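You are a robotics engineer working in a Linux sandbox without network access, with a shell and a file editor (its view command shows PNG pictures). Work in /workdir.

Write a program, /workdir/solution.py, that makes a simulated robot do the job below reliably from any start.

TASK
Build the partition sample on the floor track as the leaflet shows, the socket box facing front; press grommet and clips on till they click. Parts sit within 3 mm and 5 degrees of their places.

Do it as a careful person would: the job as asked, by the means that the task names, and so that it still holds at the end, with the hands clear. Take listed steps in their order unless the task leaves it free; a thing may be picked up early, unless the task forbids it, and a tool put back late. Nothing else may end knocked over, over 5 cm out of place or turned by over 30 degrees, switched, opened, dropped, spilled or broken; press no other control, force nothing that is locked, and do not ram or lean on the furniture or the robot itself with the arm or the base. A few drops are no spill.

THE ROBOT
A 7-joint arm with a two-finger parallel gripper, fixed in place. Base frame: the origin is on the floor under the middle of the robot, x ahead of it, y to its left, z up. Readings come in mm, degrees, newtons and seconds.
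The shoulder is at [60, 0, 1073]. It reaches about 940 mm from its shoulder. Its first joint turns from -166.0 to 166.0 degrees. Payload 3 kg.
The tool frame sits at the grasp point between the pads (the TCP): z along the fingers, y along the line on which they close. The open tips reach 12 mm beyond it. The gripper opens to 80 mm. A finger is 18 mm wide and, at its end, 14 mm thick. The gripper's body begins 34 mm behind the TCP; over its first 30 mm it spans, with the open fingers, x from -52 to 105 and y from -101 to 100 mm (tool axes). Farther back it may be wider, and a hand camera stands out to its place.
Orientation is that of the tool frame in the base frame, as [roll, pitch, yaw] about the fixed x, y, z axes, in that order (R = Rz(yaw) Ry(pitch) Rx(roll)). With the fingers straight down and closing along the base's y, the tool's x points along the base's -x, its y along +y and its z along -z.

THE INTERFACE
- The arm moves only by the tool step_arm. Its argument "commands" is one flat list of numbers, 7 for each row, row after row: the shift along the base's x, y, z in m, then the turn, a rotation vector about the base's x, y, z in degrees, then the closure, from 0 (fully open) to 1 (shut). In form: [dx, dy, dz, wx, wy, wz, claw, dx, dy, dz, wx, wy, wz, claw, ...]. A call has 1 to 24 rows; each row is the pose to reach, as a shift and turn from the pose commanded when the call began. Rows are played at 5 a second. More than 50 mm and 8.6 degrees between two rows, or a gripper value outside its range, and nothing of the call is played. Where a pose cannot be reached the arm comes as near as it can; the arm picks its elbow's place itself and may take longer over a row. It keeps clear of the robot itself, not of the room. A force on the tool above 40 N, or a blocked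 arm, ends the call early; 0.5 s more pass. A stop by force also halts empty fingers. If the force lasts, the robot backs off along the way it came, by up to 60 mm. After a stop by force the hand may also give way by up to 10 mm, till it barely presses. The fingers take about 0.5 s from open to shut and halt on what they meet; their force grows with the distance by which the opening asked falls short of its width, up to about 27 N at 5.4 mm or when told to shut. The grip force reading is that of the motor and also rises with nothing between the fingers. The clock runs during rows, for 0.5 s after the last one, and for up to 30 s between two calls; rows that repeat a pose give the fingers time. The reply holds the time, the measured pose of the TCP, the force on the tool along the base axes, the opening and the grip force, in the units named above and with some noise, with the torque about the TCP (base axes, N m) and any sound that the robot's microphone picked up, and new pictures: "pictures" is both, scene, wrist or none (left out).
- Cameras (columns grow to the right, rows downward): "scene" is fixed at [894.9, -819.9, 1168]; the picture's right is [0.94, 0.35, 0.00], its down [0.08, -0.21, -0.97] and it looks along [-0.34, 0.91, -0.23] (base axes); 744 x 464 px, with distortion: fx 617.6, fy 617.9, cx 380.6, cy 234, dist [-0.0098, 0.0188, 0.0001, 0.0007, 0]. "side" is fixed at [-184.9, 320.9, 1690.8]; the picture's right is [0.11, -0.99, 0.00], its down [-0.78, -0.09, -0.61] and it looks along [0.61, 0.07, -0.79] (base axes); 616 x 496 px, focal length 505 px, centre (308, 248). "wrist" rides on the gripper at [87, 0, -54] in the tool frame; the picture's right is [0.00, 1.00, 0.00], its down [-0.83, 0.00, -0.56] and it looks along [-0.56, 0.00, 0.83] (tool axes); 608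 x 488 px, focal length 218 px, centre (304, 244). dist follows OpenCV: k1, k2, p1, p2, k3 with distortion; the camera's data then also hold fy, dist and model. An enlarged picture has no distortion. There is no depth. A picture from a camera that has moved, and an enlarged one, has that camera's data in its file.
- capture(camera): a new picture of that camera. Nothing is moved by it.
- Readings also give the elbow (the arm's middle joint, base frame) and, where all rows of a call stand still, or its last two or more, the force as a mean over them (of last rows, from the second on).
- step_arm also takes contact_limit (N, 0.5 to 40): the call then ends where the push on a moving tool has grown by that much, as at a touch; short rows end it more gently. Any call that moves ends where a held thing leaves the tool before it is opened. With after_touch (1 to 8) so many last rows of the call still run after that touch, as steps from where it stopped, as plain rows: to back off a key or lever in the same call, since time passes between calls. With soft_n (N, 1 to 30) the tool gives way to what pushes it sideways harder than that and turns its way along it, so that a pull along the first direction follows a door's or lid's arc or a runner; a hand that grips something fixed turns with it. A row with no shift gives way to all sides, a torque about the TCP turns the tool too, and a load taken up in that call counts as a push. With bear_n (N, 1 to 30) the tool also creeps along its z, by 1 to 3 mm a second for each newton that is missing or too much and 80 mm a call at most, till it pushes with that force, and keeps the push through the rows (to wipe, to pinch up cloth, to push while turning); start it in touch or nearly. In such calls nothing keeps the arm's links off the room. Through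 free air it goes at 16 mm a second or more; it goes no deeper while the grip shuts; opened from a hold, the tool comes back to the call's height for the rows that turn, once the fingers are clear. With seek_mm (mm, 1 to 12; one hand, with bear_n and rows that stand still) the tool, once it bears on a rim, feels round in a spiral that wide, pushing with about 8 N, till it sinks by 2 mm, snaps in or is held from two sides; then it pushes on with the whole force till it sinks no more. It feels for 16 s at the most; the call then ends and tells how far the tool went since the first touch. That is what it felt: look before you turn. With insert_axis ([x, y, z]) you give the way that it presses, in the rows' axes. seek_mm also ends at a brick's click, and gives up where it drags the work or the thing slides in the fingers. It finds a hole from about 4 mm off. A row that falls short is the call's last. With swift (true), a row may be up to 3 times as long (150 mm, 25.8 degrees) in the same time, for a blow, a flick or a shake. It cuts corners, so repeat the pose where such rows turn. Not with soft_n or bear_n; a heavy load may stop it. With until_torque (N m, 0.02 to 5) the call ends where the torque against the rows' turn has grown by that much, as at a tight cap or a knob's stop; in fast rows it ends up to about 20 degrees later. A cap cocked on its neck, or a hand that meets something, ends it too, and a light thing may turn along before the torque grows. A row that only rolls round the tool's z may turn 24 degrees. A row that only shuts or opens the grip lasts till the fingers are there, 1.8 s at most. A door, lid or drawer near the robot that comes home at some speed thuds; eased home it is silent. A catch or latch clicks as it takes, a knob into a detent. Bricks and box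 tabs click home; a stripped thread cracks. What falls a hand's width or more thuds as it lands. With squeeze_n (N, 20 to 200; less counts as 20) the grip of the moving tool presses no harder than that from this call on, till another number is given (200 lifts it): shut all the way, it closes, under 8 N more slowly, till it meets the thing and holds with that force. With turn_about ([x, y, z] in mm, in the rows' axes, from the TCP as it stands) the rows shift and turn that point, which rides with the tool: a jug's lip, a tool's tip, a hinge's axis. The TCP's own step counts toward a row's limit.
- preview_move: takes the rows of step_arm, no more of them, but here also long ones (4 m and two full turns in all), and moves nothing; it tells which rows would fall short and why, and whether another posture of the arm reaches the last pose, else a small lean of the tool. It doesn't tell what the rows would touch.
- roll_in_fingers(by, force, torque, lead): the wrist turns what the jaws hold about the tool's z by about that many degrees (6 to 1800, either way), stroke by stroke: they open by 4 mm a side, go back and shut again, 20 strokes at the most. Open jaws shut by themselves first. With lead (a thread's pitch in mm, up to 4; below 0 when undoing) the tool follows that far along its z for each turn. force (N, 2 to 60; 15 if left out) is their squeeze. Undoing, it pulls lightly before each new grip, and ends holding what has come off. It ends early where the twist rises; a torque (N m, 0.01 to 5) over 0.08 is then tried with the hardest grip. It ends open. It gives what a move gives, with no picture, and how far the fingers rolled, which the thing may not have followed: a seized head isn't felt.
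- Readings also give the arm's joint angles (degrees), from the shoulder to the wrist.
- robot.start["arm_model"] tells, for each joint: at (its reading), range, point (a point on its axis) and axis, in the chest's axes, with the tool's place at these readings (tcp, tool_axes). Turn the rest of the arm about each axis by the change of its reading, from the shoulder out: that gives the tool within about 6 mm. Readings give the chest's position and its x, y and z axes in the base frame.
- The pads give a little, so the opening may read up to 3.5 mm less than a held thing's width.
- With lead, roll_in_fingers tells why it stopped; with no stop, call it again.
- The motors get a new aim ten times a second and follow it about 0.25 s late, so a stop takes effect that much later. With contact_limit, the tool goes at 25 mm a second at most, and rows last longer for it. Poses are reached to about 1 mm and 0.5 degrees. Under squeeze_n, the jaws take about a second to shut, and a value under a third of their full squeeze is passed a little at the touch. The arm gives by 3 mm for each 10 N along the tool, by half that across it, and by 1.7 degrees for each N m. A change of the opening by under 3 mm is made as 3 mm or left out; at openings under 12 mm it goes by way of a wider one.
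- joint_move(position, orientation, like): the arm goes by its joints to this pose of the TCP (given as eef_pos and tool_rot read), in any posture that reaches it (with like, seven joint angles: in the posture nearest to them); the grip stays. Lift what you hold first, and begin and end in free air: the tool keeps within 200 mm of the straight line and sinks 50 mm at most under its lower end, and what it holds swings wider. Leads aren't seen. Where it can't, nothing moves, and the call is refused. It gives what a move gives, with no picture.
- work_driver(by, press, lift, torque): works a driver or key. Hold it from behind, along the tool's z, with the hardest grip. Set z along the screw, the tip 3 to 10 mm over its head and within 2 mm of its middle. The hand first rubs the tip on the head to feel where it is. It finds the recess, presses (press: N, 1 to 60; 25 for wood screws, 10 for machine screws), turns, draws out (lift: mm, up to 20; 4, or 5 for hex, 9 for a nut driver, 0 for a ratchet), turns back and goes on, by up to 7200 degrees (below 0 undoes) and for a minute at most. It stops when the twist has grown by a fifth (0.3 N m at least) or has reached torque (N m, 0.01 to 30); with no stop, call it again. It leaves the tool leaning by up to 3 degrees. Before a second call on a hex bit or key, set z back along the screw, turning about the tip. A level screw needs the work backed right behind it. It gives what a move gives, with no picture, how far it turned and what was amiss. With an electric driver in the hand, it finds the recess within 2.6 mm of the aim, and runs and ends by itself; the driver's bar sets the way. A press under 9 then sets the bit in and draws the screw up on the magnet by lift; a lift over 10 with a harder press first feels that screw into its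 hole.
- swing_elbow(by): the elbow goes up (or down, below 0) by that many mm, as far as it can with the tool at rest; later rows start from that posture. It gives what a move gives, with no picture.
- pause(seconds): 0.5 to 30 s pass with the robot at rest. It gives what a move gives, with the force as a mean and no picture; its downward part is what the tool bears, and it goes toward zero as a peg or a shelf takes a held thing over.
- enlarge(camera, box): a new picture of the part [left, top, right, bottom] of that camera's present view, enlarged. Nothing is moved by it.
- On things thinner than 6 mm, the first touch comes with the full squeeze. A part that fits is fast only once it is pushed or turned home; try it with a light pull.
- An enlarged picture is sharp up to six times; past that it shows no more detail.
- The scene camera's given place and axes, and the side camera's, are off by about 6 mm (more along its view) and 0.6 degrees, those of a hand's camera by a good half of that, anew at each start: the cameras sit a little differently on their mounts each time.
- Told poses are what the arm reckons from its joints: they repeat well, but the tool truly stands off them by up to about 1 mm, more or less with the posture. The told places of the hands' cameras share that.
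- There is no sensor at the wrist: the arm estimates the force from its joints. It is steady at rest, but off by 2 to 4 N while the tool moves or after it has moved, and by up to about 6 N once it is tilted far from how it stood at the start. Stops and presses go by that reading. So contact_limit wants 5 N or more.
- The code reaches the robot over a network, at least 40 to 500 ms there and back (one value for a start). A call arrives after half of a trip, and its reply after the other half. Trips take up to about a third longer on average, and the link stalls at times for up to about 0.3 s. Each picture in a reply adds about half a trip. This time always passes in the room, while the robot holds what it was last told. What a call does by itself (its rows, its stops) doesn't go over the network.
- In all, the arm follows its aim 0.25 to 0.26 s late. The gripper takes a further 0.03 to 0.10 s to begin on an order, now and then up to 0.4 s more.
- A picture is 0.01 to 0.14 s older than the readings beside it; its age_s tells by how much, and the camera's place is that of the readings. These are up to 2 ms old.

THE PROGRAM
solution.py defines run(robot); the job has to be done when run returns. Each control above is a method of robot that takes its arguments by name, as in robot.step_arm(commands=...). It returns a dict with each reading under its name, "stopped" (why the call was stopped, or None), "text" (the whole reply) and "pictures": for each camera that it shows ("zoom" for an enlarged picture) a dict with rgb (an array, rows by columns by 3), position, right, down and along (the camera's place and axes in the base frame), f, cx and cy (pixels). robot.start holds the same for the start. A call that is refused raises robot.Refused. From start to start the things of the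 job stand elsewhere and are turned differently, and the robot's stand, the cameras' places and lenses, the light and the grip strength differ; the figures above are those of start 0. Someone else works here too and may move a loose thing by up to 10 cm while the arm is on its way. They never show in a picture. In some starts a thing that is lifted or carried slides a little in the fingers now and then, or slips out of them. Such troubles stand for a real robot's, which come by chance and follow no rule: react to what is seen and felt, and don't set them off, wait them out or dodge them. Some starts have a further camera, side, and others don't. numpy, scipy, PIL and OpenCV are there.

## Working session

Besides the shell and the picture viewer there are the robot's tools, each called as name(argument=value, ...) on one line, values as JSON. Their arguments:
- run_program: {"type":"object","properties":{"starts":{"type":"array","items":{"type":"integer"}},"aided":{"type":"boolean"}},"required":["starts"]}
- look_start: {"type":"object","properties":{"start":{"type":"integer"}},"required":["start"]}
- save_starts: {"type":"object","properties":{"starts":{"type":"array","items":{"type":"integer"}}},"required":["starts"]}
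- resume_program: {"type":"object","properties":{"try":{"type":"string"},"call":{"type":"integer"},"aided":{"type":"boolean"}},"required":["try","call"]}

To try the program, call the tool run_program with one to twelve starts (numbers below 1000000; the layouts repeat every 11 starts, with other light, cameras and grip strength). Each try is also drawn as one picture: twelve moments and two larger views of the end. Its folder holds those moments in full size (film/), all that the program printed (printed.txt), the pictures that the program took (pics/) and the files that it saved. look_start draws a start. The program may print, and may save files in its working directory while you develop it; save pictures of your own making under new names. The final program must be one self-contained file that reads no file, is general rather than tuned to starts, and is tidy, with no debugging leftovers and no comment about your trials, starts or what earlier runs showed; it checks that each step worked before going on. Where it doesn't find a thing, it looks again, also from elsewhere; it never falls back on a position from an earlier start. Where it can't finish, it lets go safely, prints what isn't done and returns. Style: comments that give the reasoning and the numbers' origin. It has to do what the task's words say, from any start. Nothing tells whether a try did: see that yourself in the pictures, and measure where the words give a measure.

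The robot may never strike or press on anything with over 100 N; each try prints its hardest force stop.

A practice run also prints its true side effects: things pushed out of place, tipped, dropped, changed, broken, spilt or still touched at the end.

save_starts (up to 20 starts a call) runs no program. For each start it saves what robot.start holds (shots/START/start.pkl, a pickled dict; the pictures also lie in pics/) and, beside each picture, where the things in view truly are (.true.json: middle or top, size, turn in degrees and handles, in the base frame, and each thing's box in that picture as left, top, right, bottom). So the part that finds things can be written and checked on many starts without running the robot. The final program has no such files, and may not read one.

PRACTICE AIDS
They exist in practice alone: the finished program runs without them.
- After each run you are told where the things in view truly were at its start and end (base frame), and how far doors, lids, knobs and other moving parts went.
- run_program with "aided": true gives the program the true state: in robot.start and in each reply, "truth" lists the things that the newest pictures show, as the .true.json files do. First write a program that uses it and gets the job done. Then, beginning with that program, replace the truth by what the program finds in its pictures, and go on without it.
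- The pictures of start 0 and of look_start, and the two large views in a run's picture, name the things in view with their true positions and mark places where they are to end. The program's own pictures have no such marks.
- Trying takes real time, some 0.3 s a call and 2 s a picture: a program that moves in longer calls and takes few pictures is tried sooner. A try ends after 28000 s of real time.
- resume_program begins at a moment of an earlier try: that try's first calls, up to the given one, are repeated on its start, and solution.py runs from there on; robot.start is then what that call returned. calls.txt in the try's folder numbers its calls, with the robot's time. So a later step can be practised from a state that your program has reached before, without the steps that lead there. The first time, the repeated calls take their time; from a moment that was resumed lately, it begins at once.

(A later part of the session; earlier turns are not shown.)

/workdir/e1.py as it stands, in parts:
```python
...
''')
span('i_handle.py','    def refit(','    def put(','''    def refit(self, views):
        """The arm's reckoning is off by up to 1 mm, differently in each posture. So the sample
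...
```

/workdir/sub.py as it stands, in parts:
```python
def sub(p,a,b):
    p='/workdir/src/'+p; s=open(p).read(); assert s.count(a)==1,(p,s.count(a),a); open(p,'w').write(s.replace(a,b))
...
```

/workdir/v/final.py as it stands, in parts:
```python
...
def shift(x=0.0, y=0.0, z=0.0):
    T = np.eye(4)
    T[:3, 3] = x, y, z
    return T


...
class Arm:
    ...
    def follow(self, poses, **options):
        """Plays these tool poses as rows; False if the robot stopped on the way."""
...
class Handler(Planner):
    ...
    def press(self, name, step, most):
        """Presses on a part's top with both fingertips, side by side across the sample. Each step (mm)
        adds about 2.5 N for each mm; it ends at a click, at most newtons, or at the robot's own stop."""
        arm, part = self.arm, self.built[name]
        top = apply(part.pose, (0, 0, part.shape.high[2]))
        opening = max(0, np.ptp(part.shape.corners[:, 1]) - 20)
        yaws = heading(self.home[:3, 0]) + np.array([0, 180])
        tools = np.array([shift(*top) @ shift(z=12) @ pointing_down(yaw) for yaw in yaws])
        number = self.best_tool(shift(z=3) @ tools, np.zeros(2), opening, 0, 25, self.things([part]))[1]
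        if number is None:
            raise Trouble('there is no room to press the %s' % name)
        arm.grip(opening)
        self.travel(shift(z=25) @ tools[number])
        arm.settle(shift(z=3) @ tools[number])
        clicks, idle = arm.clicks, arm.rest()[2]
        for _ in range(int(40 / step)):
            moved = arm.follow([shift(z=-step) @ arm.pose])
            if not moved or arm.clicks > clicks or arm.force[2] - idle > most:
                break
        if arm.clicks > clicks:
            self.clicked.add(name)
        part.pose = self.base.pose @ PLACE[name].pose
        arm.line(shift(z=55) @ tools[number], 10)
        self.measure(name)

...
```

```bash
cd /workdir && cat src/f_arm.py src/g_moves.py
```

```text
# ---------------------------------------------------------------------------
# The arm: its geometry, and the calls that move it.
# ---------------------------------------------------------------------------


def pointing_down(yaw, lean=0.0):
    """A tool whose camera looks toward yaw; lean above 0 lifts the camera and steepens its view."""
    return turn('z', yaw) @ np.diag([-1.0, 1, -1, 1]) @ turn('y', lean)


class Chain:
    """The joints as the robot describes them; all methods work on many postures at once."""

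    def __init__(self, start):
        model = start['arm_model']
        chest = shift(*start['chest position'])
        chest[:3, :3] = np.array(start['chest axes']).T
        self.at = np.array(model['at'])
        self.points = apply(chest, model['point'])
        self.axes = unit(np.array(model['axis']) @ chest[:3, :3].T)
        self.tool = shift(*model['tcp'])
        self.tool[:3, :3] = Rotation.from_matrix(np.array(model['tool_axes']).T).as_matrix()
        self.tool = chest @ self.tool
        self.shoulder = self.points[0]
        # The robot picks its own elbow, so leave it room at every stop and count on plain postures only: the elbow
        # up, short of the stretched arm (fourth joint at 27), and the wrist not flipped over (sixth joint at 0).
        self.low, self.high = (np.array(model['range']) + (9, -9)).T
        self.low[2:6], self.high[[2, 4]] = (-30, 36, -90, 10), (30, 90)
        wrist = apply(inv(self.tool), self.points[4])
        self.wrist_aside, self.wrist_back = np.hypot(*wrist[:2]), -wrist[2]
        self.span = np.linalg.norm(self.forward(self.low[None])[1][0, 4] - self.shoulder)

    def may_reach(self, poses):
        """A quick test that sorts out tool poses whose wrist lies beyond the stretched arm."""
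        to = self.shoulder - poses[:, :3, 3] + self.wrist_back * poses[:, :3, 2]
        along = (to * poses[:, :3, 2]).sum(1)
        return np.hypot(np.linalg.norm(np.cross(to, poses[:, :3, 2]), axis=1) - self.wrist_aside, along) < self.span

    def forward(self, joints):
        """The tool's poses, and the joints' points and axes."""
        n = len(joints)
        pose = np.tile(np.eye(4), (n, 1, 1))
        points, axes = np.zeros((n, 7, 3)), np.zeros((n, 7, 3))
        for i, angle in enumerate(np.radians(joints - self.at).T):
            points[:, i] = pose[:, :3, :3] @ self.points[i] + pose[:, :3, 3]
            axes[:, i] = pose[:, :3, :3] @ self.axes[i]
            cross = np.cross(np.eye(3), self.axes[i])
            step = np.tile(np.eye(4), (n, 1, 1))
            step[:, :3, :3] += np.multiply.outer(np.sin(angle), cross)
            step[:, :3, :3] += np.multiply.outer(1 - np.cos(angle), cross @ cross)
            step[:, :3, 3] = self.points[i] - step[:, :3, :3] @ self.points[i]
            pose = pose @ step
        return pose @ self.tool, points, axes

    def solve(self, goals, near=None, leeway=0.0):
        """Postures with the elbow up for these tool poses, and which of them are reached.
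        leeway: how many degrees of the room at the stops may be used."""
        goals, low, high = np.array(goals), self.low - leeway, self.high + leeway
        if near is None:
            wrist = goals[:, :3, 3] - 200 * goals[:, :3, 2] - self.shoulder
            azimuth = heading(wrist.T)
            roll = (azimuth - heading(goals[:, :3, 1].T) + 90 + 225) % 360 - 225
            joints = np.tile([0.0, 15, 0, 105, 0, 60, 0], (len(goals), 1))
            joints[:, 0], joints[:, 6] = azimuth, roll
        else:
            joints = np.array(np.broadcast_to(near, (len(goals), 7)), float)
        for step in range(45):
            joints = np.clip(joints, low, high)
            poses, points, axes = self.forward(joints)
            # A radian of turn counts like 300 mm of way.
            error = np.c_[goals[:, :3, 3] - poses[:, :3, 3], 300 * Rotation.from_matrix(
                goals[:, :3, :3] @ poses[:, :3, :3].transpose(0, 2, 1)).as_rotvec()]
            slopes = np.concatenate([np.cross(axes, poses[:, None, :3, 3] - points), 300 * axes], 2)
            ease = np.zeros_like(joints)
            if step < 30:
                ease[:, 2] = -0.3 * joints[:, 2]
                ease += 0.3 * (np.clip(joints, self.low + 15, self.high - 15) - joints)
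            ease = np.radians(ease)
            rest = error - np.einsum('nj,njk->nk', ease, slopes)
            share = np.linalg.solve(slopes.transpose(0, 2, 1) @ slopes + 100 * np.eye(6), rest[..., None])
            change = np.degrees(ease + (slopes @ share)[..., 0])
            joints = joints + change / np.maximum(1, np.abs(change).max(1, keepdims=True) / 25)
        return np.clip(joints, low, high), np.linalg.norm(error, axis=1) < 1

    def strain(self, joints):
        """0 for an easy posture, about 1 for each joint at its stop."""
        room = np.minimum(joints - self.low, self.high - joints)
        return (np.clip(1 - room / 25, 0, 1) ** 2).sum(-1) + (joints[..., 4] / 120) ** 2

    def forearm(self, joints):
        """Middles of balls of 58 mm that hold the forearm. It bows out to the side toward the wrist."""
        _, points, axes = self.forward(np.atleast_2d(joints))
        return np.stack([points[:, 4] + share * (points[:, 3] - points[:, 4]) + side * axes[:, 5]
                         for share in (0, 0.15, 0.3, 0.5, 0.75) for side in (-75, 0, 75)], 1)


class Arm:
    """Moves are given from the measured pose, so a call that stopped short leaves no error behind."""

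    def __init__(self, robot):
        self.robot = robot
        self.chain = Chain(robot.start)
        self.mount = Mount()
        self.opening = 80.0
        self.clicks = 0
        self.note(robot.start)
        self.lens = robot.start['pictures']['wrist']
        self.seat = inv(self.pose) @ camera_of(self.lens)

    def note(self, reply):
        self.pose = shift(*reply['eef_pos'])
        self.pose[:3, :3] = Rotation.from_euler('xyz', reply['tool_rot'], degrees=True).as_matrix()
        self.joints = np.array(reply['joint angles'])
        self.width, self.force = reply['width'], np.array(reply['wrist_force'])
        self.stopped, self.text = reply['stopped'], reply['text']
        self.squeeze, self.torque = reply['grasp_force'], np.array(reply['ft_torque'])  # DEV
        self.time = reply.get('time_s')  # DEV
        self.clicks += any(word in str(reply.get('heard')) for word in ('snap', 'click'))
        trace('reply', {k: v for k, v in reply.items() if k not in KNOWN and v})  # DEV

    def follow(self, poses, **options):
        """Plays these tool poses as rows; False if the robot stopped on the way."""
        poses = list(poses)
        if poses and (np.array(apart(self.pose, poses[0])) > (45, 8)).any():
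            poses[:1] = straight(self.pose, poses[0], 10)
        while poses:
            rows, start = [], self.pose
            for pose in poses[:24]:
                rows += list((pose[:3, 3] - start[:3, 3]) / 1000)
                rows += list(Rotation.from_matrix(pose[:3, :3] @ start[:3, :3].T).as_rotvec(degrees=True))
                rows.append(1 - self.opening / 80)
            poses = poses[24:]
            self.note(self.robot.step_arm(commands=[float(v) for v in rows], **options))
            if self.stopped or 'out of reach' in self.text:
                return False
        return True

    def line(self, goal, step=25.0, **options):
        """Goes straight to a pose, by step mm a row."""
        return self.follow(straight(self.pose, goal, step), **options)

    def feel(self, goal, step=4.0, limit=8.0):
        """Goes straight to a pose unless it touches something. The force reading wanders by 4 N."""
        return self.line(goal, step, contact_limit=limit)

    def lift_elbow(self):
        """The robot lets its elbow sink sideways as the wrist turns, which costs reach."""
        if abs(self.joints[2]) > 25:
            self.note(self.robot.swing_elbow(by=200))

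    def settle(self, goal, within=0.2):
        """Takes out the last half millimetre that a move leaves."""
        for _ in range(3):
            way, angle = apart(self.pose, goal)
            if (way < within and angle < 0.15) or not self.line(goal):
                break

    def grip(self, opening):
        self.opening = float(np.clip(opening, 0, 80))
        self.follow([self.pose] * 3)

    def rest(self):
        """Lets the arm come to rest and returns the mean force on it."""
        self.note(self.robot.pause(seconds=0.5))
        return self.force

    def imagine(self, tool, width=None):
        """The view that the hand camera would have from a tool pose, without a picture."""
        camera = tool @ self.seat
        picture = dict(self.lens, position=camera[:3, 3], right=camera[:3, 0], down=camera[:3, 1], along=camera[:3, 2])
        return View(picture, self.mount, tool, self.width if width is None else width)

    def photo(self, points=None):
        """A picture by the hand camera, enlarged to these points or else whole."""
        rows, columns = self.lens['rgb'].shape[:2]
        size = np.array([columns, rows])
        low, span = np.zeros(2), size
        if points is not None:
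            pixels = np.clip(self.imagine(self.pose).project(points)[0], 0, size)
            # Enlarging is sharp up to six times; the margin covers the camera's seat.
            span = size * np.clip(((np.ptp(pixels, axis=0) + 14) / size).max(), 1 / 6, 1)
            low = np.clip((pixels.min(0) + pixels.max(0) - span) / 2, 0, size - span)
        reply = self.robot.enlarge(camera='wrist', box=[int(v) for v in np.r_[low, low + span]])
        view = View(reply['pictures']['zoom'], self.mount, self.pose, self.width)
        keep(view, reply)  # DEV
        return view


# ---------------------------------------------------------------------------
# Moving about the bench without touching anything.
# ---------------------------------------------------------------------------

BENCH = 740.0            # a workbench's usual height; it is measured with the floor track
LEEWAY = 5.0             # degrees by which a move may come nearer to the joints' stops than a plan
# The robot's own column, and the mast on the back corner of its stand.
STAND = Thing(Shape([drum(105, (740, 1170), 60, 0), drum(30, (740, 1800), -165, 170)]), np.eye(4))


class Trouble(Exception):
    """A step that didn't work out; the job looks again and goes on from what it sees.
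    weight: how much of the patience it uses up."""

    def __init__(self, text, weight=1):
        super().__init__(text)
        self.weight = weight


class Mover:
    """Knows what stands on the bench and takes the hand, and what it holds, round it."""

    def __init__(self, robot):
        self.arm = Arm(robot)
        self.chain = self.arm.chain
        self.bench = BENCH
        self.tallest = LEAFLET.shape.high[2] + 15        # how high a thing may stand of which nothing is known
        self.fixtures = []       # the floor track, the leaflet, the rack and the holder
        self.parts = []
        self.held = None

    def things(self, but=()):
        return [t for t in self.fixtures + self.parts if t is not self.held and t not in but]

    def moving(self, tool):
        """The hand and its load with the tool at this pose."""
        return hand_at(tool, self.arm.width) + ([Thing(self.held.shape, tool @ self.held.pose)] if self.held else [])

    def arm_room(self, joints, things):
        """The gap between the forearm and these things or the bench."""
        balls = self.chain.forearm(joints).reshape(-1, 3)
        gaps = [t.shape.gap(apply(inv(t.pose), balls)).min() for t in things]
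        return min(gaps + [balls[:, 2].min() - self.bench]) - 58

    def room(self, poses, joints, enough=25.0):
        """The smallest gap along a way. Loose things may have been moved since they were
        seen, so all that moves should also stay over the tallest of them."""
        things = self.things()
        least = min(enough, self.arm_room(joints, things))
        for pose in poses:
            moving = self.moving(pose)
            over = lowest(moving) - self.bench - self.tallest
            least = min(clearance(moving, things + [STAND], least), max(over + 15, 8))
        return least

    def sweep(self, start, end, joints, end_joints):
        """Tool poses along which the joints turn evenly; that way the wrist unwinds as it must."""
        poses = self.chain.forward(np.linspace(joints, end_joints, 100))[0]
        # Rows of 32 mm or 7 degrees at most, shorter at both ends so that the load isn't jerked.
        steps = [max(way / 32, angle / 7, 1e-6) for way, angle in map(apart, poses[:-1], poses[1:])]
        done = np.r_[0, np.cumsum(steps)]
        n = int(done[-1]) + 3
        pace = np.minimum(1, np.minimum(np.arange(1, n + 1), np.arange(n, 0, -1)) / 3)
        shares = np.interp(np.cumsum(pace) / pace.sum() * done[-1], done, np.linspace(0, 1, 100))
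        joints = joints + np.outer(shares, end_joints - joints)
        # The model is a millimetre off; blend that out so that both ends are exact.
        first, last = inv(poses[0]) @ start, inv(poses[-1]) @ end
        poses = self.chain.forward(joints)[0]
        return [pose @ between(first, last, share) for pose, share in zip(poses, shares)], joints

    def ascent(self, pose, height, near=None, step=20.0):
        """The way from a pose up till all that moves is this high over the bench, and the posture at its
        top. It leads straight up as far as the arm can; then it veers, turns or rights the tool as needed."""
        inward, place = unit((self.chain.shoulder - pose[:3, 3]) * (1, 1, 0)), shift(*pose[:3, 3])
        upright = place @ pointing_down(heading(pose[:3, 1]) - 90)
        turns = [pose, between(pose, upright, 0.5), upright]
        turns += [place @ turn('z', angle) @ inv(place) @ pose for angle in both(25)]
        turns = [shift(z=max(0, self.bench + height - lowest(self.moving(turned)))) @ turned for turned in turns]
        tops = [shift(*inward * way) @ turned for turned in turns for way in (0, 15, 30, 60, 120, 200, -40)]
        knees = [between(pose, tops[0], share) for share in np.linspace(1, 0, 8)]
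        joints, reached = self.chain.solve(tops + knees, near, LEEWAY)
        for i in np.flatnonzero(reached[:len(tops)]):
            knee = knees[np.argmax(np.r_[reached[len(tops):-1], True])]
            return [pose] + straight(pose, knee, step) + straight(knee, tops[i], step), joints[i]
        return None

    def way(self, goal, joints, height):
        """Up to a height, across, and down: the room that it leaves and its three legs."""
        arm = self.arm
        start = self.ascent(arm.pose, height, arm.joints) if height else ([arm.pose], arm.joints)
        end = self.ascent(goal, height, joints) if height else ([goal], joints)
        if not start or not end:
            return -1, None
        up, down = start[0][1:], end[0][-2::-1]
        across, postures = self.sweep(start[0][-1], end[0][-1], start[1], end[1])
        things = self.things() + [STAND]
        if any(clearance(self.moving(pose), things, 2) < 0 for pose in up + down[:-1]):
            return -1, None
        return self.room(across, postures), (up, across, down)

    def travel(self, goal):
        """Takes the tool to a pose in free air by the lowest way that is clear. Where the
        robot can't follow that way, it goes on by another one."""
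        arm = self.arm
        joints, reached = self.chain.solve([goal], leeway=LEEWAY)
        heights = [0, 165, 195, 230, 290, 370] if reached[0] else []
        for _ in range(3):
            best = -1, None, None
            for height in heights:
                room, legs = self.way(goal, joints[0], height)
                if room > best[0] + 2:
                    best = room, legs, height
                if room >= 24:
                    break
            if best[0] < 3:
                break
            up, across, down = best[1]
            heights.remove(best[2])
            if arm.follow(up + across):
                arm.lift_elbow()
                if down or apart(arm.pose, goal)[0] > 1.5:
                    # A load may have swung in the fingers and hang lower than is thought.
                    arm.follow(down or [goal], **{'contact_limit': 10} if self.held else {})
            trace('travel', len(up), len(across), len(down), 'room %.0f' % best[0], arm.joints)  # DEV
            if arm.stopped:
                raise Trouble('the arm was stopped on its way')
            if max(apart(arm.pose, goal)) < 4:
                return
        raise Trouble('there is no way to a pose')

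    def rise(self, height):
        """Goes up till all that moves is this high over the bench, or as far as the arm can."""
        arm = self.arm
        way = self.bench + height - lowest(self.moving(arm.pose))
        if way > 1:
            up = self.ascent(arm.pose, height, arm.joints, 12)
            arm.follow(up[0][1:] if up else straight(arm.pose, shift(z=way) @ arm.pose, 12))

    def facing(self, target, yaw, lean, distance):
        """The tool pose that has target 14 degrees above the picture's middle, well clear of the fingers."""
        pose = pointing_down(yaw, lean)
        return shift(*target - apply(pose @ self.arm.seat, distance * unit(np.array([0, -0.25, 1])))) @ pose

    def turn_to(self, target, yaw, lean, distance):
        """Brings the camera to face target, as near to this yaw and lean as is easy; False if it can't."""
        tries = np.array(list(itertools.product(range(-180, 180, 15), range(-30, 41, 10), (1, 1.3))))
        poses = [self.facing(target, yaw + turned, leant, distance * farther) for turned, leant, farther in tries]
        joints, reached = self.chain.solve(poses)
        cost = np.abs(tries[:, 0]) / 45 + np.abs(tries[:, 1] - lean) / 12 + 4 * tries[:, 2] + self.chain.strain(joints)
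        good = (i for i in np.argsort(cost) if reached[i] and self.room([poses[i]], joints[i]) >= 24)
        for i in itertools.islice(good, 0, 12, 4):
            with contextlib.suppress(Trouble):
                self.travel(poses[i])
                self.arm.rest()
                return True
        return False
```

```bash
cd /workdir && cat src/g_survey.py
```

```text
# ---------------------------------------------------------------------------
# Looking over the bench, at first and whenever something isn't where it was.
# ---------------------------------------------------------------------------

FIELD = 660.0, 350.0     # how far along and across the floor track parts are looked for: the whole bench
# How the kit comes laid out, the plainest parts first. Any other way of lying is tried after these.
LAID_OUT = {GREEN: shift(z=SHELF), PINK: shift(z=SHELF), HEAD: np.eye(4), WOOL: np.eye(4), BOX: np.eye(4),
            CONDUIT: shift(z=SHELF), STUD: np.eye(4), CLIP: CLIP.resting(turn('y', 90)), GROMMET: np.eye(4)}
SIDES = 0, 70, -70, 140  # from where to look at a thing in turn, in degrees from the way that the arm reaches


def outline(*things, margin=8.0):
    """Points that a picture of these things has to take in."""
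    return np.vstack([apply(t.pose, block(*zip(t.shape.low - margin, t.shape.high + margin))) for t in things])


class Surveyor(Mover):

    def __init__(self, robot):
        super().__init__(robot)
        self.base = self.home = None     # the floor track, and its pose as first measured
        self.built = {}                  # the parts that are in, by the name of their place
        self.lost = []                   # the kinds of the parts that are missing, and where they were last
        self.trodden = None              # corners of the rectangle in which things have stood, in the track's frame

    def loose(self):
        return [part for part in self.parts if part is not self.held and part not in self.built.values()]

    def look(self, target, points, sides):
        """Pictures of these points. Each side is a turn from the way that the arm reaches, a lean and a distance."""
        outward = heading(target - self.chain.shoulder)
        return [self.arm.photo(points) for turned, lean, distance in sides
                if self.turn_to(target, outward + turned, lean, distance)]

    def far_side(self):
        """Across the floor track, away from the robot."""
        floor = self.floor()
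        return floor[:3, 1] * np.sign(floor[:3, 1] @ (floor[:3, 3] - self.chain.shoulder))

    def sweep_bench(self, turned=0.0):
        """Pictures in a zigzag along the bench, so that each spot is seen from several places."""
        views, floor, back = [], self.floor(), self.far_side()
        for k, along in enumerate(np.linspace(-430, 430, 6)):
            target = apply(floor, (along, 0, PLATE)) + 60 * (-1) ** k * back
            if self.turn_to(target, heading(back) + turned * (-1) ** k, (20, 0)[k % 2], 440):
                views.append(self.arm.photo(apply(floor, block((along - 200, along + 200), both(240), (0, 120)))))
        return views

    def floor(self):
        return self.base.pose @ shift(z=-PLATE)

    def find_track(self):
        """The fixed camera is aimed at the work, so the search begins on its axis."""
        scene = camera_of(self.arm.robot.start['pictures']['scene'])
        aim = scene[:3, 3] + scene[:3, 2] * (BENCH + 110 - scene[2, 3]) / scene[2, 2] - self.chain.shoulder
        for swing in (0, 25, -25, 60, -60, 100, -100):
            reach = 520 if swing else np.clip(np.hypot(*aim[:2]), 400, 700)
            spot = shift(*self.chain.shoulder[:2], BENCH) @ turn('z', heading(aim) + swing) @ shift(reach)
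            views = self.look(spot[:3, 3], None, [(0, 0, 480)])
            for base in hunt(BASE, [shift(z=PLATE)], views, [], spot, (450, 450)):
                if worth(base, views, []) > 0.55:
                    return base, views
        raise Trouble('the floor track was not found')

    def find_leaflet(self, views):
        """It is the tallest thing on the bench, so the hand stays high till it is found. Its plain outline
        is easily matched by chance, so more is asked of it than of a part. The search begins behind the track."""
        for along, across in ((0, 300), (-400, 300), (400, 300), (-550, 0), (550, 0)):
            target = apply(self.floor(), (along, 0, 140)) + across * self.far_side()
            views += self.look(target, None, [(30, -20, 480), (-30, -20, 480)])
            for sheet in hunt(LEAFLET, [np.eye(4)], views, self.fixtures, self.floor(), (FIELD[0], FIELD[1] + 100), 3):
                if worth(sheet, views, self.fixtures) > 0.68:
                    self.fixtures.append(sheet)
                    self.tallest = SHELF + GREEN.shape.high[2]
                    return

    def survey(self):
        """Finds the floor track, the leaflet and all the parts, and calibrates the hand camera; returns its views."""
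        arm = self.arm
        arm.opening = 0.0                # shut fingers hide the least
        self.base, views = self.find_track()
        self.fixtures.append(self.base)
        views += self.sweep_bench()
        arm.mount.tint = np.median(np.vstack([view.image[::8, ::8].reshape(-1, 3) for view in views]), axis=0)
        calibrate(self.base, views, [], arm.mount)
        self.find_leaflet(views)
        # Views from all round, near and far, tell the camera's shift from its turn.
        views += self.look(self.base.pose[:3, 3], outline(self.base), [
            (0, -20, 330), (-90, 35, 260), (-90, -20, 420), (90, -20, 330), (90, 35, 420), (0, 30, 260)])
        calibrate(self.base, views, self.fixtures, arm.mount)
        turn_to_front(self.base, views, self.fixtures)
        self.home, self.bench = self.base.pose, self.floor()[2, 3]
        trace('calibrated', self.home[:3, 3], heading(self.home[:3, 0]), six(twist(arm.mount.six)), agreement(self.base, views))  # DEV
        for sheet in self.things([self.base]):
            seat(sheet, views, self.fixtures, 12)
            self.fixtures.append(Thing(PROP, sheet.pose))
        for kind, rest in LAID_OUT.items():
            wanted = sum(place.kind is kind for place in PLACES)
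            missing = wanted - self.gather(kind, wanted, rest, views)
            self.lost += [(kind, None)] * missing
        feet = [thing for thing in self.things() if thing.shape not in (GREEN.shape, PINK.shape)]
        feet = np.vstack([apply(inv(self.home) @ thing.pose, thing.shape.corners)[:, :2] for thing in feet])
        self.trodden = feet.min(0), feet.max(0)
        return views

    def gather(self, kind, wanted, rest, views):
        """Takes up to wanted parts that the views show into the list of known things; returns how many."""
        count = 0
        for part in hunt(kind, [rest], views, self.things(), self.floor(), FIELD, wanted):
            if count < wanted and self.inspect(part, views):
                count += 1
                self.note(part, views)
        return count

    def look_closer(self, part, turned):
        return self.look(part.middle, outline(part, margin=20), [(turned, -5, 270)])

    def inspect(self, part, views):
        """Looks closer, from side after side, till it is clear that a part is there and which way round."""
        others, close = self.things(), []
        for turned in SIDES + (None,):
            lead = turn_right_way(part, views + close, others)
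            score = worth(part, close or views, others)
            trace('inspect', part.kind.name, '%.2f lead %.1f' % (score, lead), [v.number for v in close])  # DEV
            if score > SURE and lead > 2 or turned is None or len(close) > 1 and lead > 2:
                return score > DOUBTFUL + 0.05
            close += self.look_closer(part, turned)
            seat(part, views + close, others)

    def examine(self, part, views):
        """The same for a part that may lie any way; returns its credence."""
        others, close = self.things(), []
        for turned in SIDES:
            close += self.look_closer(part, turned)
            if len(close) > 1 and (fit_freely(part, views + close, others, self.bench) > 2
                                   or credence(part, close, others) < DOUBTFUL):
                break
        square_up(part, views + close, others, self.bench)
        trace('examine', part.kind.name, '%.2f' % credence(part, close or views, others), apply(inv(self.home), part.middle), 'up', part.pose[2, :3], 'low %.1f' % (lowest([part]) - self.bench), [v.number for v in close])  # DEV
        return credence(part, close or views, others)

    def on_shelf(self, part):
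        return part.pose[2, 2] > 0.995 and abs(part.pose[2, 3] - self.bench - SHELF) < 3

    def note(self, part, views):
        """Adds a part to the known things, and the rack or the holder that it stands in."""
        self.parts.append(part)
        trace('found', part.kind.name, part.middle, heading(part.pose[:3, 0]), part.pose[2, :3])  # DEV
        if part.kind is CONDUIT and self.on_shelf(part):
            spot = shift(*part.middle[:2], self.bench)
            self.fixtures += hunt(HOLDER, [np.eye(4)], views, self.fixtures, spot, (6, 6))[:1]
        if part.kind in BOARDS and self.on_shelf(part) and not any(t.shape is RACK.shape for t in self.fixtures):
            racks = [Part(RACK, part.pose @ inv(slot)) for slot in SLOTS]
            self.fixtures.append(max(racks, key=lambda rack: agreement(rack, views, self.things(), 1.5).share))
        if part.kind is PINK and part.pose[:3, 0] @ self.home[:3, 0] < 0:
            part.pose = part.pose @ HALF_Z       # it looks the same both ways; leave it as it stands

    def forget(self, part):
        """The part no longer counts as built in."""
        self.built = {name: other for name, other in self.built.items() if other is not part}

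    def lose(self, part):
        self.lost.append((part.kind, self.arm.pose @ part.pose if part.held else part.pose))
        self.parts.remove(part)
        self.forget(part)
        if part is self.held:
            self.held = None

    def review(self, views):
        """Checks that the loose parts in these views still stand where they did; False if one doesn't."""
        others, still = self.things(), True
        for part in self.loose():
            seen = agreement(part, views, others, 1.0)
            if seen.count > max(40, 0.5 * seen.offered, 0.2 * len(part.shape.marks)) and seen.share < DOUBTFUL:
                seat(part, views, others, 6)
                trace('review', part.kind.name, seen, worth(part, views, others), [v.number for v in views])  # DEV
                if worth(part, views, others) < DOUBTFUL + 0.05:
                    self.lose(part)
                    still = False
        return still

    def seek(self, kind, last):
        """Looks for a part under the pose that it had last, and then tile by tile over the bench.
        A doubtful match is only taken if there is no better one anywhere."""
        tiles = [apply(self.floor(), (along, 0, 0)) + across * self.far_side()
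                 for along in (0, -400, 400) for across in (-110, 190)]
        if last is not None:
            under = np.r_[apply(last, kind.shape.middle)[:2], self.bench]
            tiles = [under] + sorted(tiles, key=lambda tile: np.linalg.norm(tile - under))
        rests = [kind.resting(rest) for rest in kind.rests] + [LAID_OUT[kind]] * (kind in (GREEN, PINK, CONDUIT))
        best, found = DOUBTFUL + 0.05, None
        for tile in tiles:
            sides = [(turned, lean, 400) for turned, lean in ((0, 20), (60, -5), (-60, -5), (150, 0))]
            views = self.look(tile, tile + drum(220, (0, 150)), sides)
            for part in hunt_fallen(kind, rests, views, self.things(), shift(*tile), 230, last)[:2] if views else ():
                score = self.examine(part, views) if best < SURE else 0
                if score > best:
                    best, found = score, (part, views)
            if best > SURE:
                break
        if not found:
            raise Trouble('the %s was not found' % kind.name, 4)
        self.note(*found)
        self.review(found[1])            # only now, as the part may hide others
        return found[0]
```

```bash
cd /workdir && python3 - <<'E'
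from sub import *
sub('i_handle.py',"            moved = arm.follow([shift(z=-step) @ arm.pose])","            went = arm.follow([shift(z=-step) @ arm.pose])")
sub('i_handle.py',"if not moved or arm.clicks > clicks","if not went or arm.clicks > clicks")
sub('g_moves.py',"""                    arm.follow(down or [goal], **{'contact_limit': 10} if self.held else {})""",
"""                    guard = {'contact_limit': 10} if self.held else {}
                    arm.follow(down or [goal], **guard)""")
E
python3 final.py solution.py && cp solution.py final_1.py && grep -n "DEV\|trace(\|open(\|pickle\|truth" solution.py; python3 -c "import solution" && md5sum solution.py; python3 -m pyflakes solution.py 2>&1 | head
```

```text
unused: ['run']
2508 lines; 0 over 120; leftovers: []
165056a57f635b57acef20ace0ef3144  solution.py
python3.13: No module named pyflakes
```

run_program(starts=[91,92,93,94,95,96,97,98,99,100,101], aided=false)

```text
start 91: the program ran to its end; ended at 1473 s after 804 calls; force stops 0; side effects: none; picture: runs/048_start91/film.png
truly, at the start (base frame, mm): steel stud middle [-12.0, 651.0, 805.0], turned -159.0 degrees; steel stud middle [134.0, 697.0, 805.0], turned 126.0 degrees; steel stud middle [293.0, 820.0, 805.0], turned 70.0 degrees; wool slab middle [679.0, 451.0, 793.0], turned -129.0 degrees; blue socket box middle [764.0, 410.0, 782.0], turned 126.0 degrees; head track middle [270.0, 340.0, 757.0], turned -41.0 degrees; white conduit middle [598.0, 244.0, 793.0], turned -135.0 degrees; green plasterboard middle [186.0, 716.0, 815.0], turned -45.0 degrees; pink plasterboard middle [231.0, 762.0, 815.0], turned -45.0 degrees; black grommet middle [381.0, 354.0, 748.0], turned 91.0 degrees; orange clip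 middle [566.0, 356.0, 751.0], turned -25.0 degrees; orange clip middle [468.0, 289.0, 751.0], turned -101.0 degrees
truly, at the end (base frame, mm): steel stud middle [489.0, 403.0, 825.0], turned 135.0 degrees; steel stud middle [332.0, 559.0, 825.0], turned -45.0 degrees; steel stud middle [410.0, 482.0, 825.0], turned -45.0 degrees; wool slab middle [370.0, 521.0, 831.0], turned 135.0 degrees; blue socket box middle [449.0, 443.0, 820.0], turned -45.0 degrees; head track middle [410.0, 481.0, 882.0], turned -45.0 degrees; white conduit middle [449.0, 443.0, 895.0], turned -116.0 degrees; green plasterboard middle [386.0, 458.0, 825.0], turned -45.0 degrees; pink plasterboard middle [434.0, 504.0, 825.0], turned -45.0 degrees; black grommet middle [449.0, 442.0, 893.0], turned 87.0 degrees; orange clip middle [340.0, 552.0, 888.0], turned 135.0 degrees; orange clip middle [481.0, 411.0, 888.0], turned -46.0 degrees; leaflet middle [665.0, 716.0, 873.0], turned -44.0 degrees
left stud: the stud slipped out
wool: the wool slipped out
head track: the head track slipped out
head track: the head track is not where it was

start 92: the program ran to its end; ended at 1168 s after 714 calls; force stops 0; side effects: none; picture: runs/048_start92/film.png
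truly, at the start (base frame, mm): steel stud middle [600.0, 575.0, 805.0], turned 28.0 degrees; steel stud middle [118.0, 674.0, 805.0], turned -134.0 degrees; steel stud middle [240.0, 649.0, 805.0], turned -128.0 degrees; wool slab middle [556.0, 701.0, 793.0], turned 70.0 degrees; blue socket box middle [767.0, 286.0, 782.0], turned -94.0 degrees; head track middle [344.0, 491.0, 757.0], turned -59.0 degrees; white conduit middle [668.0, 315.0, 793.0], turned -135.0 degrees; green plasterboard middle [257.0, 787.0, 815.0], turned -45.0 degrees; pink plasterboard middle [302.0, 832.0, 815.0], turned -45.0 degrees; black grommet middle [552.0, 244.0, 748.0], turned 158.0 degrees; orange clip middle [504.0, 322.0, 751.0], turned -90.0 degrees; orange clip middle [472.0, 231.0, 751.0], turned -133.0 degrees
truly, at the end (base frame, mm): steel stud middle [560.0, 473.0, 825.0], turned 135.0 degrees; steel stud middle [481.0, 552.0, 825.0], turned -45.0 degrees; steel stud middle [403.0, 630.0, 825.0], turned -45.0 degrees; wool slab middle [443.0, 590.0, 831.0], turned -45.0 degrees; blue socket box middle [521.0, 513.0, 820.0], turned -45.0 degrees; head track middle [481.0, 552.0, 882.0], turned -45.0 degrees; white conduit middle [520.0, 513.0, 895.0], turned 16.0 degrees; green plasterboard middle [457.0, 528.0, 825.0], turned -45.0 degrees; pink plasterboard middle [504.0, 575.0, 825.0], turned -45.0 degrees; black grommet middle [521.0, 512.0, 893.0], turned 3.0 degrees; orange clip middle [411.0, 622.0, 888.0], turned 135.0 degrees; orange clip middle [552.0, 481.0, 888.0], turned 135.0 degrees; leaflet middle [768.0, 723.0, 873.0], turned -44.0 degrees

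start 93: the program ran to its end; ended at 727 s after 287 calls; force stops 0; side effects: none; picture: runs/048_start93/film.png
truly, at the start (base frame, mm): steel stud middle [37.0, 671.0, 805.0], turned -46.0 degrees; steel stud middle [161.0, 581.0, 805.0], turned 130.0 degrees; steel stud middle [406.0, 714.0, 805.0], turned 47.0 degrees; wool slab middle [632.0, 119.0, 793.0], turned -66.0 degrees; blue socket box middle [800.0, 156.0, 782.0], turned 179.0 degrees; head track middle [307.0, 353.0, 757.0], turned 126.0 degrees; white conduit middle [668.0, 173.0, 793.0], turned -135.0 degrees; green plasterboard middle [257.0, 646.0, 815.0], turned -45.0 degrees; pink plasterboard middle [302.0, 691.0, 815.0], turned -45.0 degrees; black grommet middle [605.0, 221.0, 748.0], turned 1.0 degrees; orange clip middle [446.0, 163.0, 751.0], turned -138.0 degrees; orange clip middle [729.0, 35.0, 751.0], turned 140.0 degrees
truly, at the end (base frame, mm): steel stud middle [403.0, 489.0, 825.0], turned -45.0 degrees; steel stud middle [482.0, 410.0, 825.0], turned -45.0 degrees; steel stud middle [559.0, 332.0, 825.0], turned 135.0 degrees; wool slab middle [443.0, 448.0, 831.0], turned -45.0 degrees; blue socket box middle [982.0, 114.0, 763.0], turned 23.0 degrees; head track middle [307.0, 353.0, 757.0], turned 126.0 degrees; white conduit middle [668.0, 173.0, 793.0], turned -135.0 degrees; green plasterboard middle [257.0, 646.0, 815.0], turned -45.0 degrees; pink plasterboard middle [302.0, 691.0, 815.0], turned -45.0 degrees; black grommet middle [605.0, 221.0, 748.0], turned 1.0 degrees; orange clip middle [446.0, 163.0, 751.0], turned -138.0 degrees; orange clip middle [729.0, 35.0, 751.0], turned 140.0 degrees
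socket box: the box is not where it was
socket box: the box slipped out
socket box: there was no way to take the box
socket box: there was no way to take the box
socket box: there was no way to take the box
socket box: there was no way to take the box
socket box: there was no way to take the box
socket box: there was no way to take the box
socket box: there was no way to take the box
socket box: there was no way to take the box
not done: socket box
not done: head track
not done: grommet
not done: conduit
not done: green board
not done: pink board
not done: left clip
not done: right clip

start 94: the program ran to its end; ended at 2127 s after 1008 calls; force stops 0; side effects: ps clip1 on the floor; picture: runs/048_start94/film.png
truly, at the start (base frame, mm): steel stud middle [456.0, 573.0, 805.0], turned -169.0 degrees; steel stud middle [321.0, 753.0, 805.0], turned 19.0 degrees; steel stud middle [123.0, 633.0, 805.0], turned -23.0 degrees; wool slab middle [607.0, 370.0, 793.0], turned -121.0 degrees; blue socket box middle [698.0, 316.0, 782.0], turned 8.0 degrees; head track middle [288.0, 393.0, 757.0], turned -69.0 degrees; white conduit middle [598.0, 244.0, 793.0], turned -135.0 degrees; green plasterboard middle [186.0, 716.0, 815.0], turned -45.0 degrees; pink plasterboard middle [231.0, 762.0, 815.0], turned -45.0 degrees; black grommet middle [479.0, 180.0, 748.0], turned -46.0 degrees; orange clip middle [411.0, 231.0, 751.0], turned 12.0 degrees; orange clip middle [759.0, 200.0, 751.0], turned 178.0 degrees
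truly, at the end (base frame, mm): steel stud middle [410.0, 481.0, 825.0], turned -45.0 degrees; steel stud middle [489.0, 402.0, 825.0], turned 135.0 degrees; steel stud middle [332.0, 559.0, 825.0], turned -45.0 degrees; wool slab middle [372.0, 519.0, 831.0], turned -45.0 degrees; blue socket box middle [450.0, 441.0, 820.0], turned -45.0 degrees; head track middle [411.0, 481.0, 882.0], turned -45.0 degrees; white conduit middle [451.0, 441.0, 895.0], turned 94.0 degrees; green plasterboard middle [387.0, 457.0, 825.0], turned -45.0 degrees; pink plasterboard middle [434.0, 504.0, 825.0], turned -45.0 degrees; black grommet middle [450.0, 442.0, 893.0], turned -66.0 degrees; orange clip middle [340.0, 552.0, 888.0], turned 135.0 degrees; orange clip middle [-565.0, 414.0, 15.0], turned -76.0 degrees; leaflet middle [670.0, 638.0, 873.0], turned -42.0 degrees
grommet: the grommet slipped out
grommet: the grommet slipped out
right clip: the clip slipped out
right clip: the clip was not found
right clip: the clip was not found
right clip: the clip was not found
not done: right clip

start 95: the program ran to its end; ended at 1279 s after 666 calls; force stops 2, the hardest at 51 N; side effects: none; picture: runs/048_start95/film.png
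truly, at the start (base frame, mm): steel stud middle [748.0, 341.0, 805.0], turned -125.0 degrees; steel stud middle [436.0, 323.0, 805.0], turned 60.0 degrees; steel stud middle [283.0, 420.0, 805.0], turned -2.0 degrees; wool slab middle [628.0, 141.0, 793.0], turned -176.0 degrees; blue socket box middle [580.0, -168.0, 782.0], turned -60.0 degrees; head track middle [320.0, 88.0, 757.0], turned -108.0 degrees; white conduit middle [445.0, -200.0, 793.0], turned 180.0 degrees; green plasterboard middle [488.0, 425.0, 815.0], turned -90.0 degrees; pink plasterboard middle [552.0, 425.0, 815.0], turned -90.0 degrees; black grommet middle [489.0, -299.0, 748.0], turned 37.0 degrees; orange clip middle [286.0, -246.0, 751.0], turned 29.0 degrees; orange clip middle [635.0, -67.0, 751.0], turned -95.0 degrees
truly, at the end (base frame, mm): steel stud middle [480.0, 100.0, 825.0], turned -90.0 degrees; steel stud middle [480.0, -11.0, 825.0], turned 90.0 degrees; steel stud middle [480.0, 211.0, 825.0], turned -90.0 degrees; wool slab middle [481.0, 155.0, 831.0], turned 90.0 degrees; blue socket box middle [479.0, 44.0, 820.0], turned -90.0 degrees; head track middle [481.0, 99.0, 882.0], turned -90.0 degrees; white conduit middle [480.0, 44.0, 895.0], turned -78.0 degrees; green plasterboard middle [446.0, 99.0, 825.0], turned -90.0 degrees; pink plasterboard middle [514.0, 100.0, 825.0], turned -90.0 degrees; black grommet middle [481.0, 44.0, 893.0], turned 94.0 degrees; orange clip middle [286.0, -246.0, 751.0], turned 29.0 degrees; orange clip middle [480.0, 199.0, 893.0], turned 90.0 degrees
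conduit: the conduit slipped out
left clip: it did not click
left clip: there was no way to take the clip
left clip: there was no way to take the clip
left clip: there was no way to take the clip
left clip: there was no way to take the clip
left clip: there was no way to take the clip
left clip: there was no way to take the clip
left clip: there was no way to take the clip
left clip: there was no way to take the clip
left clip: there was no way to take the clip
not done: left clip
not done: right clip

start 96: the program ran to its end; ended at 1585 s after 762 calls; force stops 0; side effects: none; picture: runs/048_start96/film.png
truly, at the start (base frame, mm): steel stud middle [61.0, 555.0, 805.0], turned 177.0 degrees; steel stud middle [104.0, 661.0, 805.0], turned -25.0 degrees; steel stud middle [296.0, 797.0, 805.0], turned -134.0 degrees; wool slab middle [676.0, 239.0, 793.0], turned 118.0 degrees; blue socket box middle [668.0, 410.0, 782.0], turned 139.0 degrees; head track middle [211.0, 455.0, 757.0], turned 161.0 degrees; white conduit middle [527.0, 315.0, 793.0], turned -135.0 degrees; green plasterboard middle [115.0, 787.0, 815.0], turned -45.0 degrees; pink plasterboard middle [161.0, 832.0, 815.0], turned -45.0 degrees; black grommet middle [430.0, 652.0, 748.0], turned -130.0 degrees; orange clip middle [525.0, 425.0, 751.0], turned -26.0 degrees; orange clip middle [575.0, 231.0, 751.0], turned 53.0 degrees
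truly, at the end (base frame, mm): steel stud middle [340.0, 552.0, 825.0], turned -45.0 degrees; steel stud middle [261.0, 631.0, 825.0], turned -45.0 degrees; steel stud middle [418.0, 474.0, 825.0], turned 135.0 degrees; wool slab middle [301.0, 591.0, 831.0], turned -45.0 degrees; blue socket box middle [379.0, 513.0, 820.0], turned -45.0 degrees; head track middle [339.0, 553.0, 882.0], turned -45.0 degrees; white conduit middle [379.0, 513.0, 895.0], turned -46.0 degrees; green plasterboard middle [316.0, 528.0, 825.0], turned -45.0 degrees; pink plasterboard middle [363.0, 575.0, 825.0], turned -45.0 degrees; black grommet middle [378.0, 513.0, 893.0], turned -94.0 degrees; orange clip middle [268.0, 623.0, 888.0], turned -45.0 degrees; orange clip middle [410.0, 482.0, 888.0], turned 135.0 degrees; leaflet middle [608.0, 733.0, 873.0], turned -38.0 degrees
right clip: the clip is not where it was
right clip: the clip slipped out

start 97: the program ran to its end; ended at 1245 s after 690 calls; force stops 0; side effects: none; picture: runs/048_start97/film.png
truly, at the start (base frame, mm): steel stud middle [234.0, 827.0, 805.0], turned 120.0 degrees; steel stud middle [308.0, 647.0, 805.0], turned -48.0 degrees; steel stud middle [196.0, 466.0, 805.0], turned -137.0 degrees; wool slab middle [731.0, 226.0, 793.0], turned 21.0 degrees; blue socket box middle [627.0, 318.0, 782.0], turned 41.0 degrees; head track middle [309.0, 286.0, 757.0], turned 126.0 degrees; white conduit middle [527.0, 244.0, 793.0], turned -135.0 degrees; green plasterboard middle [115.0, 716.0, 815.0], turned -45.0 degrees; pink plasterboard middle [161.0, 762.0, 815.0], turned -45.0 degrees; black grommet middle [413.0, 576.0, 748.0], turned -142.0 degrees; orange clip middle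 [478.0, 288.0, 751.0], turned 110.0 degrees; orange clip middle [504.0, 154.0, 751.0], turned 103.0 degrees
truly, at the end (base frame, mm): steel stud middle [418.0, 403.0, 825.0], turned 135.0 degrees; steel stud middle [261.0, 560.0, 825.0], turned -45.0 degrees; steel stud middle [340.0, 481.0, 825.0], turned -45.0 degrees; wool slab middle [301.0, 519.0, 831.0], turned 135.0 degrees; blue socket box middle [379.0, 442.0, 820.0], turned -45.0 degrees; head track middle [340.0, 481.0, 882.0], turned -45.0 degrees; white conduit middle [379.0, 443.0, 895.0], turned -174.0 degrees; green plasterboard middle [316.0, 457.0, 825.0], turned -45.0 degrees; pink plasterboard middle [363.0, 505.0, 825.0], turned -45.0 degrees; black grommet middle [379.0, 442.0, 893.0], turned -158.0 degrees; orange clip middle [411.0, 411.0, 888.0], turned 135.0 degrees; orange clip middle [269.0, 552.0, 888.0], turned 136.0 degrees; leaflet middle [571.0, 683.0, 873.0], turned -61.0 degrees

start 98: the program ran to its end; ended at 1312 s after 732 calls; force stops 0; side effects: none; picture: runs/048_start98/film.png
truly, at the start (base frame, mm): steel stud middle [81.0, 590.0, 805.0], turned -111.0 degrees; steel stud middle [222.0, 531.0, 805.0], turned -47.0 degrees; steel stud middle [48.0, 749.0, 805.0], turned -152.0 degrees; wool slab middle [590.0, 451.0, 793.0], turned 66.0 degrees; blue socket box middle [646.0, 365.0, 782.0], turned 10.0 degrees; head track middle [205.0, 435.0, 757.0], turned -49.0 degrees; white conduit middle [527.0, 315.0, 793.0], turned -135.0 degrees; green plasterboard middle [115.0, 787.0, 815.0], turned -45.0 degrees; pink plasterboard middle [160.0, 832.0, 815.0], turned -45.0 degrees; black grommet middle [422.0, 645.0, 748.0],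 turned -85.0 degrees; orange clip middle [384.0, 298.0, 751.0], turned 144.0 degrees; orange clip middle [593.0, 201.0, 751.0], turned -107.0 degrees
truly, at the end (base frame, mm): steel stud middle [340.0, 552.0, 825.0], turned -45.0 degrees; steel stud middle [418.0, 474.0, 825.0], turned 135.0 degrees; steel stud middle [261.0, 630.0, 825.0], turned -45.0 degrees; wool slab middle [301.0, 590.0, 831.0], turned 135.0 degrees; blue socket box middle [378.0, 513.0, 820.0], turned -45.0 degrees; head track middle [339.0, 552.0, 882.0], turned -45.0 degrees; white conduit middle [378.0, 513.0, 895.0], turned 16.0 degrees; green plasterboard middle [316.0, 528.0, 825.0], turned -45.0 degrees; pink plasterboard middle [363.0, 576.0, 825.0], turned -45.0 degrees; black grommet middle [378.0, 513.0, 893.0], turned -51.0 degrees; orange clip middle [410.0, 482.0, 888.0], turned -44.0 degrees; orange clip middle [268.0, 623.0, 888.0], turned -45.0 degrees; leaflet middle [638.0, 713.0, 873.0], turned -34.0 degrees
head track: the head track slipped out
pink board: the pink board slipped out

start 99: the program ran to its end; ended at 1183 s after 662 calls; force stops 0; side effects: none; picture: runs/048_start99/film.png
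truly, at the start (base frame, mm): steel stud middle [417.0, 690.0, 805.0], turned 171.0 degrees; steel stud middle [304.0, 725.0, 805.0], turned -120.0 degrees; steel stud middle [109.0, 526.0, 805.0], turned -143.0 degrees; wool slab middle [785.0, 283.0, 793.0], turned -178.0 degrees; blue socket box middle [700.0, 51.0, 782.0], turned 100.0 degrees; head track middle [248.0, 383.0, 757.0], turned -51.0 degrees; white conduit middle [598.0, 173.0, 793.0], turned -135.0 degrees; green plasterboard middle [186.0, 646.0, 815.0], turned -45.0 degrees; pink plasterboard middle [231.0, 691.0, 815.0], turned -45.0 degrees; black grommet middle [476.0, 179.0, 748.0], turned 158.0 degrees; orange clip middle [380.0, 161.0, 751.0], turned -118.0 degrees; orange clip middle [580.0, 382.0, 751.0], turned 36.0 degrees
truly, at the end (base frame, mm): steel stud middle [410.0, 410.0, 825.0], turned -45.0 degrees; steel stud middle [332.0, 488.0, 825.0], turned -45.0 degrees; steel stud middle [489.0, 332.0, 825.0], turned 135.0 degrees; wool slab middle [372.0, 450.0, 831.0], turned -46.0 degrees; blue socket box middle [450.0, 371.0, 820.0], turned -45.0 degrees; head track middle [411.0, 411.0, 882.0], turned -45.0 degrees; white conduit middle [450.0, 371.0, 895.0], turned -98.0 degrees; green plasterboard middle [386.0, 387.0, 825.0], turned -45.0 degrees; pink plasterboard middle [433.0, 435.0, 825.0], turned -45.0 degrees; black grommet middle [450.0, 371.0, 893.0], turned 161.0 degrees; orange clip middle [481.0, 340.0, 888.0], turned -45.0 degrees; orange clip middle [340.0, 481.0, 888.0], turned 135.0 degrees; leaflet middle [679.0, 575.0, 873.0], turned -41.0 degrees

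start 100: the program ran to its end; ended at 1250 s after 737 calls; force stops 0; side effects: none; picture: runs/048_start100/film.png
truly, at the start (base frame, mm): steel stud middle [178.0, 718.0, 805.0], turned 51.0 degrees; steel stud middle [-43.0, 335.0, 805.0], turned 140.0 degrees; steel stud middle [-165.0, 360.0, 805.0], turned 151.0 degrees; wool slab middle [496.0, 398.0, 793.0], turned 157.0 degrees; blue socket box middle [636.0, 641.0, 782.0], turned 130.0 degrees; head track middle [174.0, 387.0, 757.0], turned -7.0 degrees; white conduit middle [550.0, 495.0, 793.0], turned -90.0 degrees; green plasterboard middle [-75.0, 538.0, 815.0], turned 0.0 degrees; pink plasterboard middle [-75.0, 602.0, 815.0], turned 0.0 degrees; black grommet middle [484.0, 503.0, 748.0], turned -71.0 degrees; orange clip middle [431.0, 682.0, 751.0], turned -115.0 degrees; orange clip middle [366.0, 379.0, 751.0], turned 138.0 degrees
truly, at the end (base frame, mm): steel stud middle [139.0, 531.0, 825.0], turned 0.0 degrees; steel stud middle [361.0, 530.0, 825.0], turned -180.0 degrees; steel stud middle [250.0, 531.0, 825.0], turned 0.0 degrees; wool slab middle [195.0, 530.0, 831.0], turned 0.0 degrees; blue socket box middle [305.0, 530.0, 820.0], turned 0.0 degrees; head track middle [250.0, 530.0, 882.0], turned 0.0 degrees; white conduit middle [305.0, 531.0, 895.0], turned 51.0 degrees; green plasterboard middle [250.0, 496.0, 825.0], turned 0.0 degrees; pink plasterboard middle [250.0, 564.0, 825.0], turned 0.0 degrees; black grommet middle [306.0, 530.0, 893.0], turned 162.0 degrees; orange clip middle [350.0, 530.0, 888.0], turned 0.0 degrees; orange clip middle [150.0, 530.0, 888.0], turned -180.0 degrees; leaflet middle [224.0, 876.0, 873.0],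 turned 0.0 degrees

start 101: the program ran to its end; ended at 1579 s after 840 calls; force stops 0; side effects: none; picture: runs/048_start101/film.png
truly, at the start (base frame, mm): steel stud middle [696.0, -361.0, 805.0], turned -143.0 degrees; steel stud middle [659.0, -46.0, 805.0], turned -177.0 degrees; steel stud middle [938.0, -216.0, 805.0], turned -103.0 degrees; wool slab middle [436.0, -560.0, 793.0], turned 157.0 degrees; blue socket box middle [484.0, -656.0, 782.0], turned 90.0 degrees; head track middle [468.0, -193.0, 757.0], turned 29.0 degrees; white conduit middle [315.0, -527.0, 793.0], turned 135.0 degrees; green plasterboard middle [787.0, -115.0, 815.0], turned -135.0 degrees; pink plasterboard middle [832.0, -161.0, 815.0], turned -135.0 degrees; black grommet middle [388.0, -620.0, 748.0], turned 155.0 degrees; orange clip middle [215.0, -467.0, 751.0], turned 138.0 degrees; orange clip middle [255.0, -623.0, 751.0], turned -85.0 degrees
truly, at the end (base frame, mm): steel stud middle [552.0, -339.0, 825.0], turned -135.0 degrees; steel stud middle [630.0, -261.0, 825.0], turned -135.0 degrees; steel stud middle [474.0, -418.0, 825.0], turned 45.0 degrees; wool slab middle [590.0, -301.0, 831.0], turned -135.0 degrees; blue socket box middle [513.0, -379.0, 820.0], turned -135.0 degrees; head track middle [552.0, -339.0, 882.0], turned -135.0 degrees; white conduit middle [513.0, -379.0, 895.0], turned -101.0 degrees; green plasterboard middle [528.0, -316.0, 825.0], turned -135.0 degrees; pink plasterboard middle [575.0, -363.0, 825.0], turned -135.0 degrees; black grommet middle [513.0, -379.0, 893.0], turned -166.0 degrees; orange clip middle [622.0, -269.0, 888.0], turned -135.0 degrees; orange clip middle [481.0, -410.0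, 888.0], turned -135.0 degrees; leaflet middle [792.0, -535.0, 873.0], turned -148.0 degrees
socket box: the box slipped out
grommet: the grommet slipped out
green board: the green board slipped out
left clip: the clip slipped out
```

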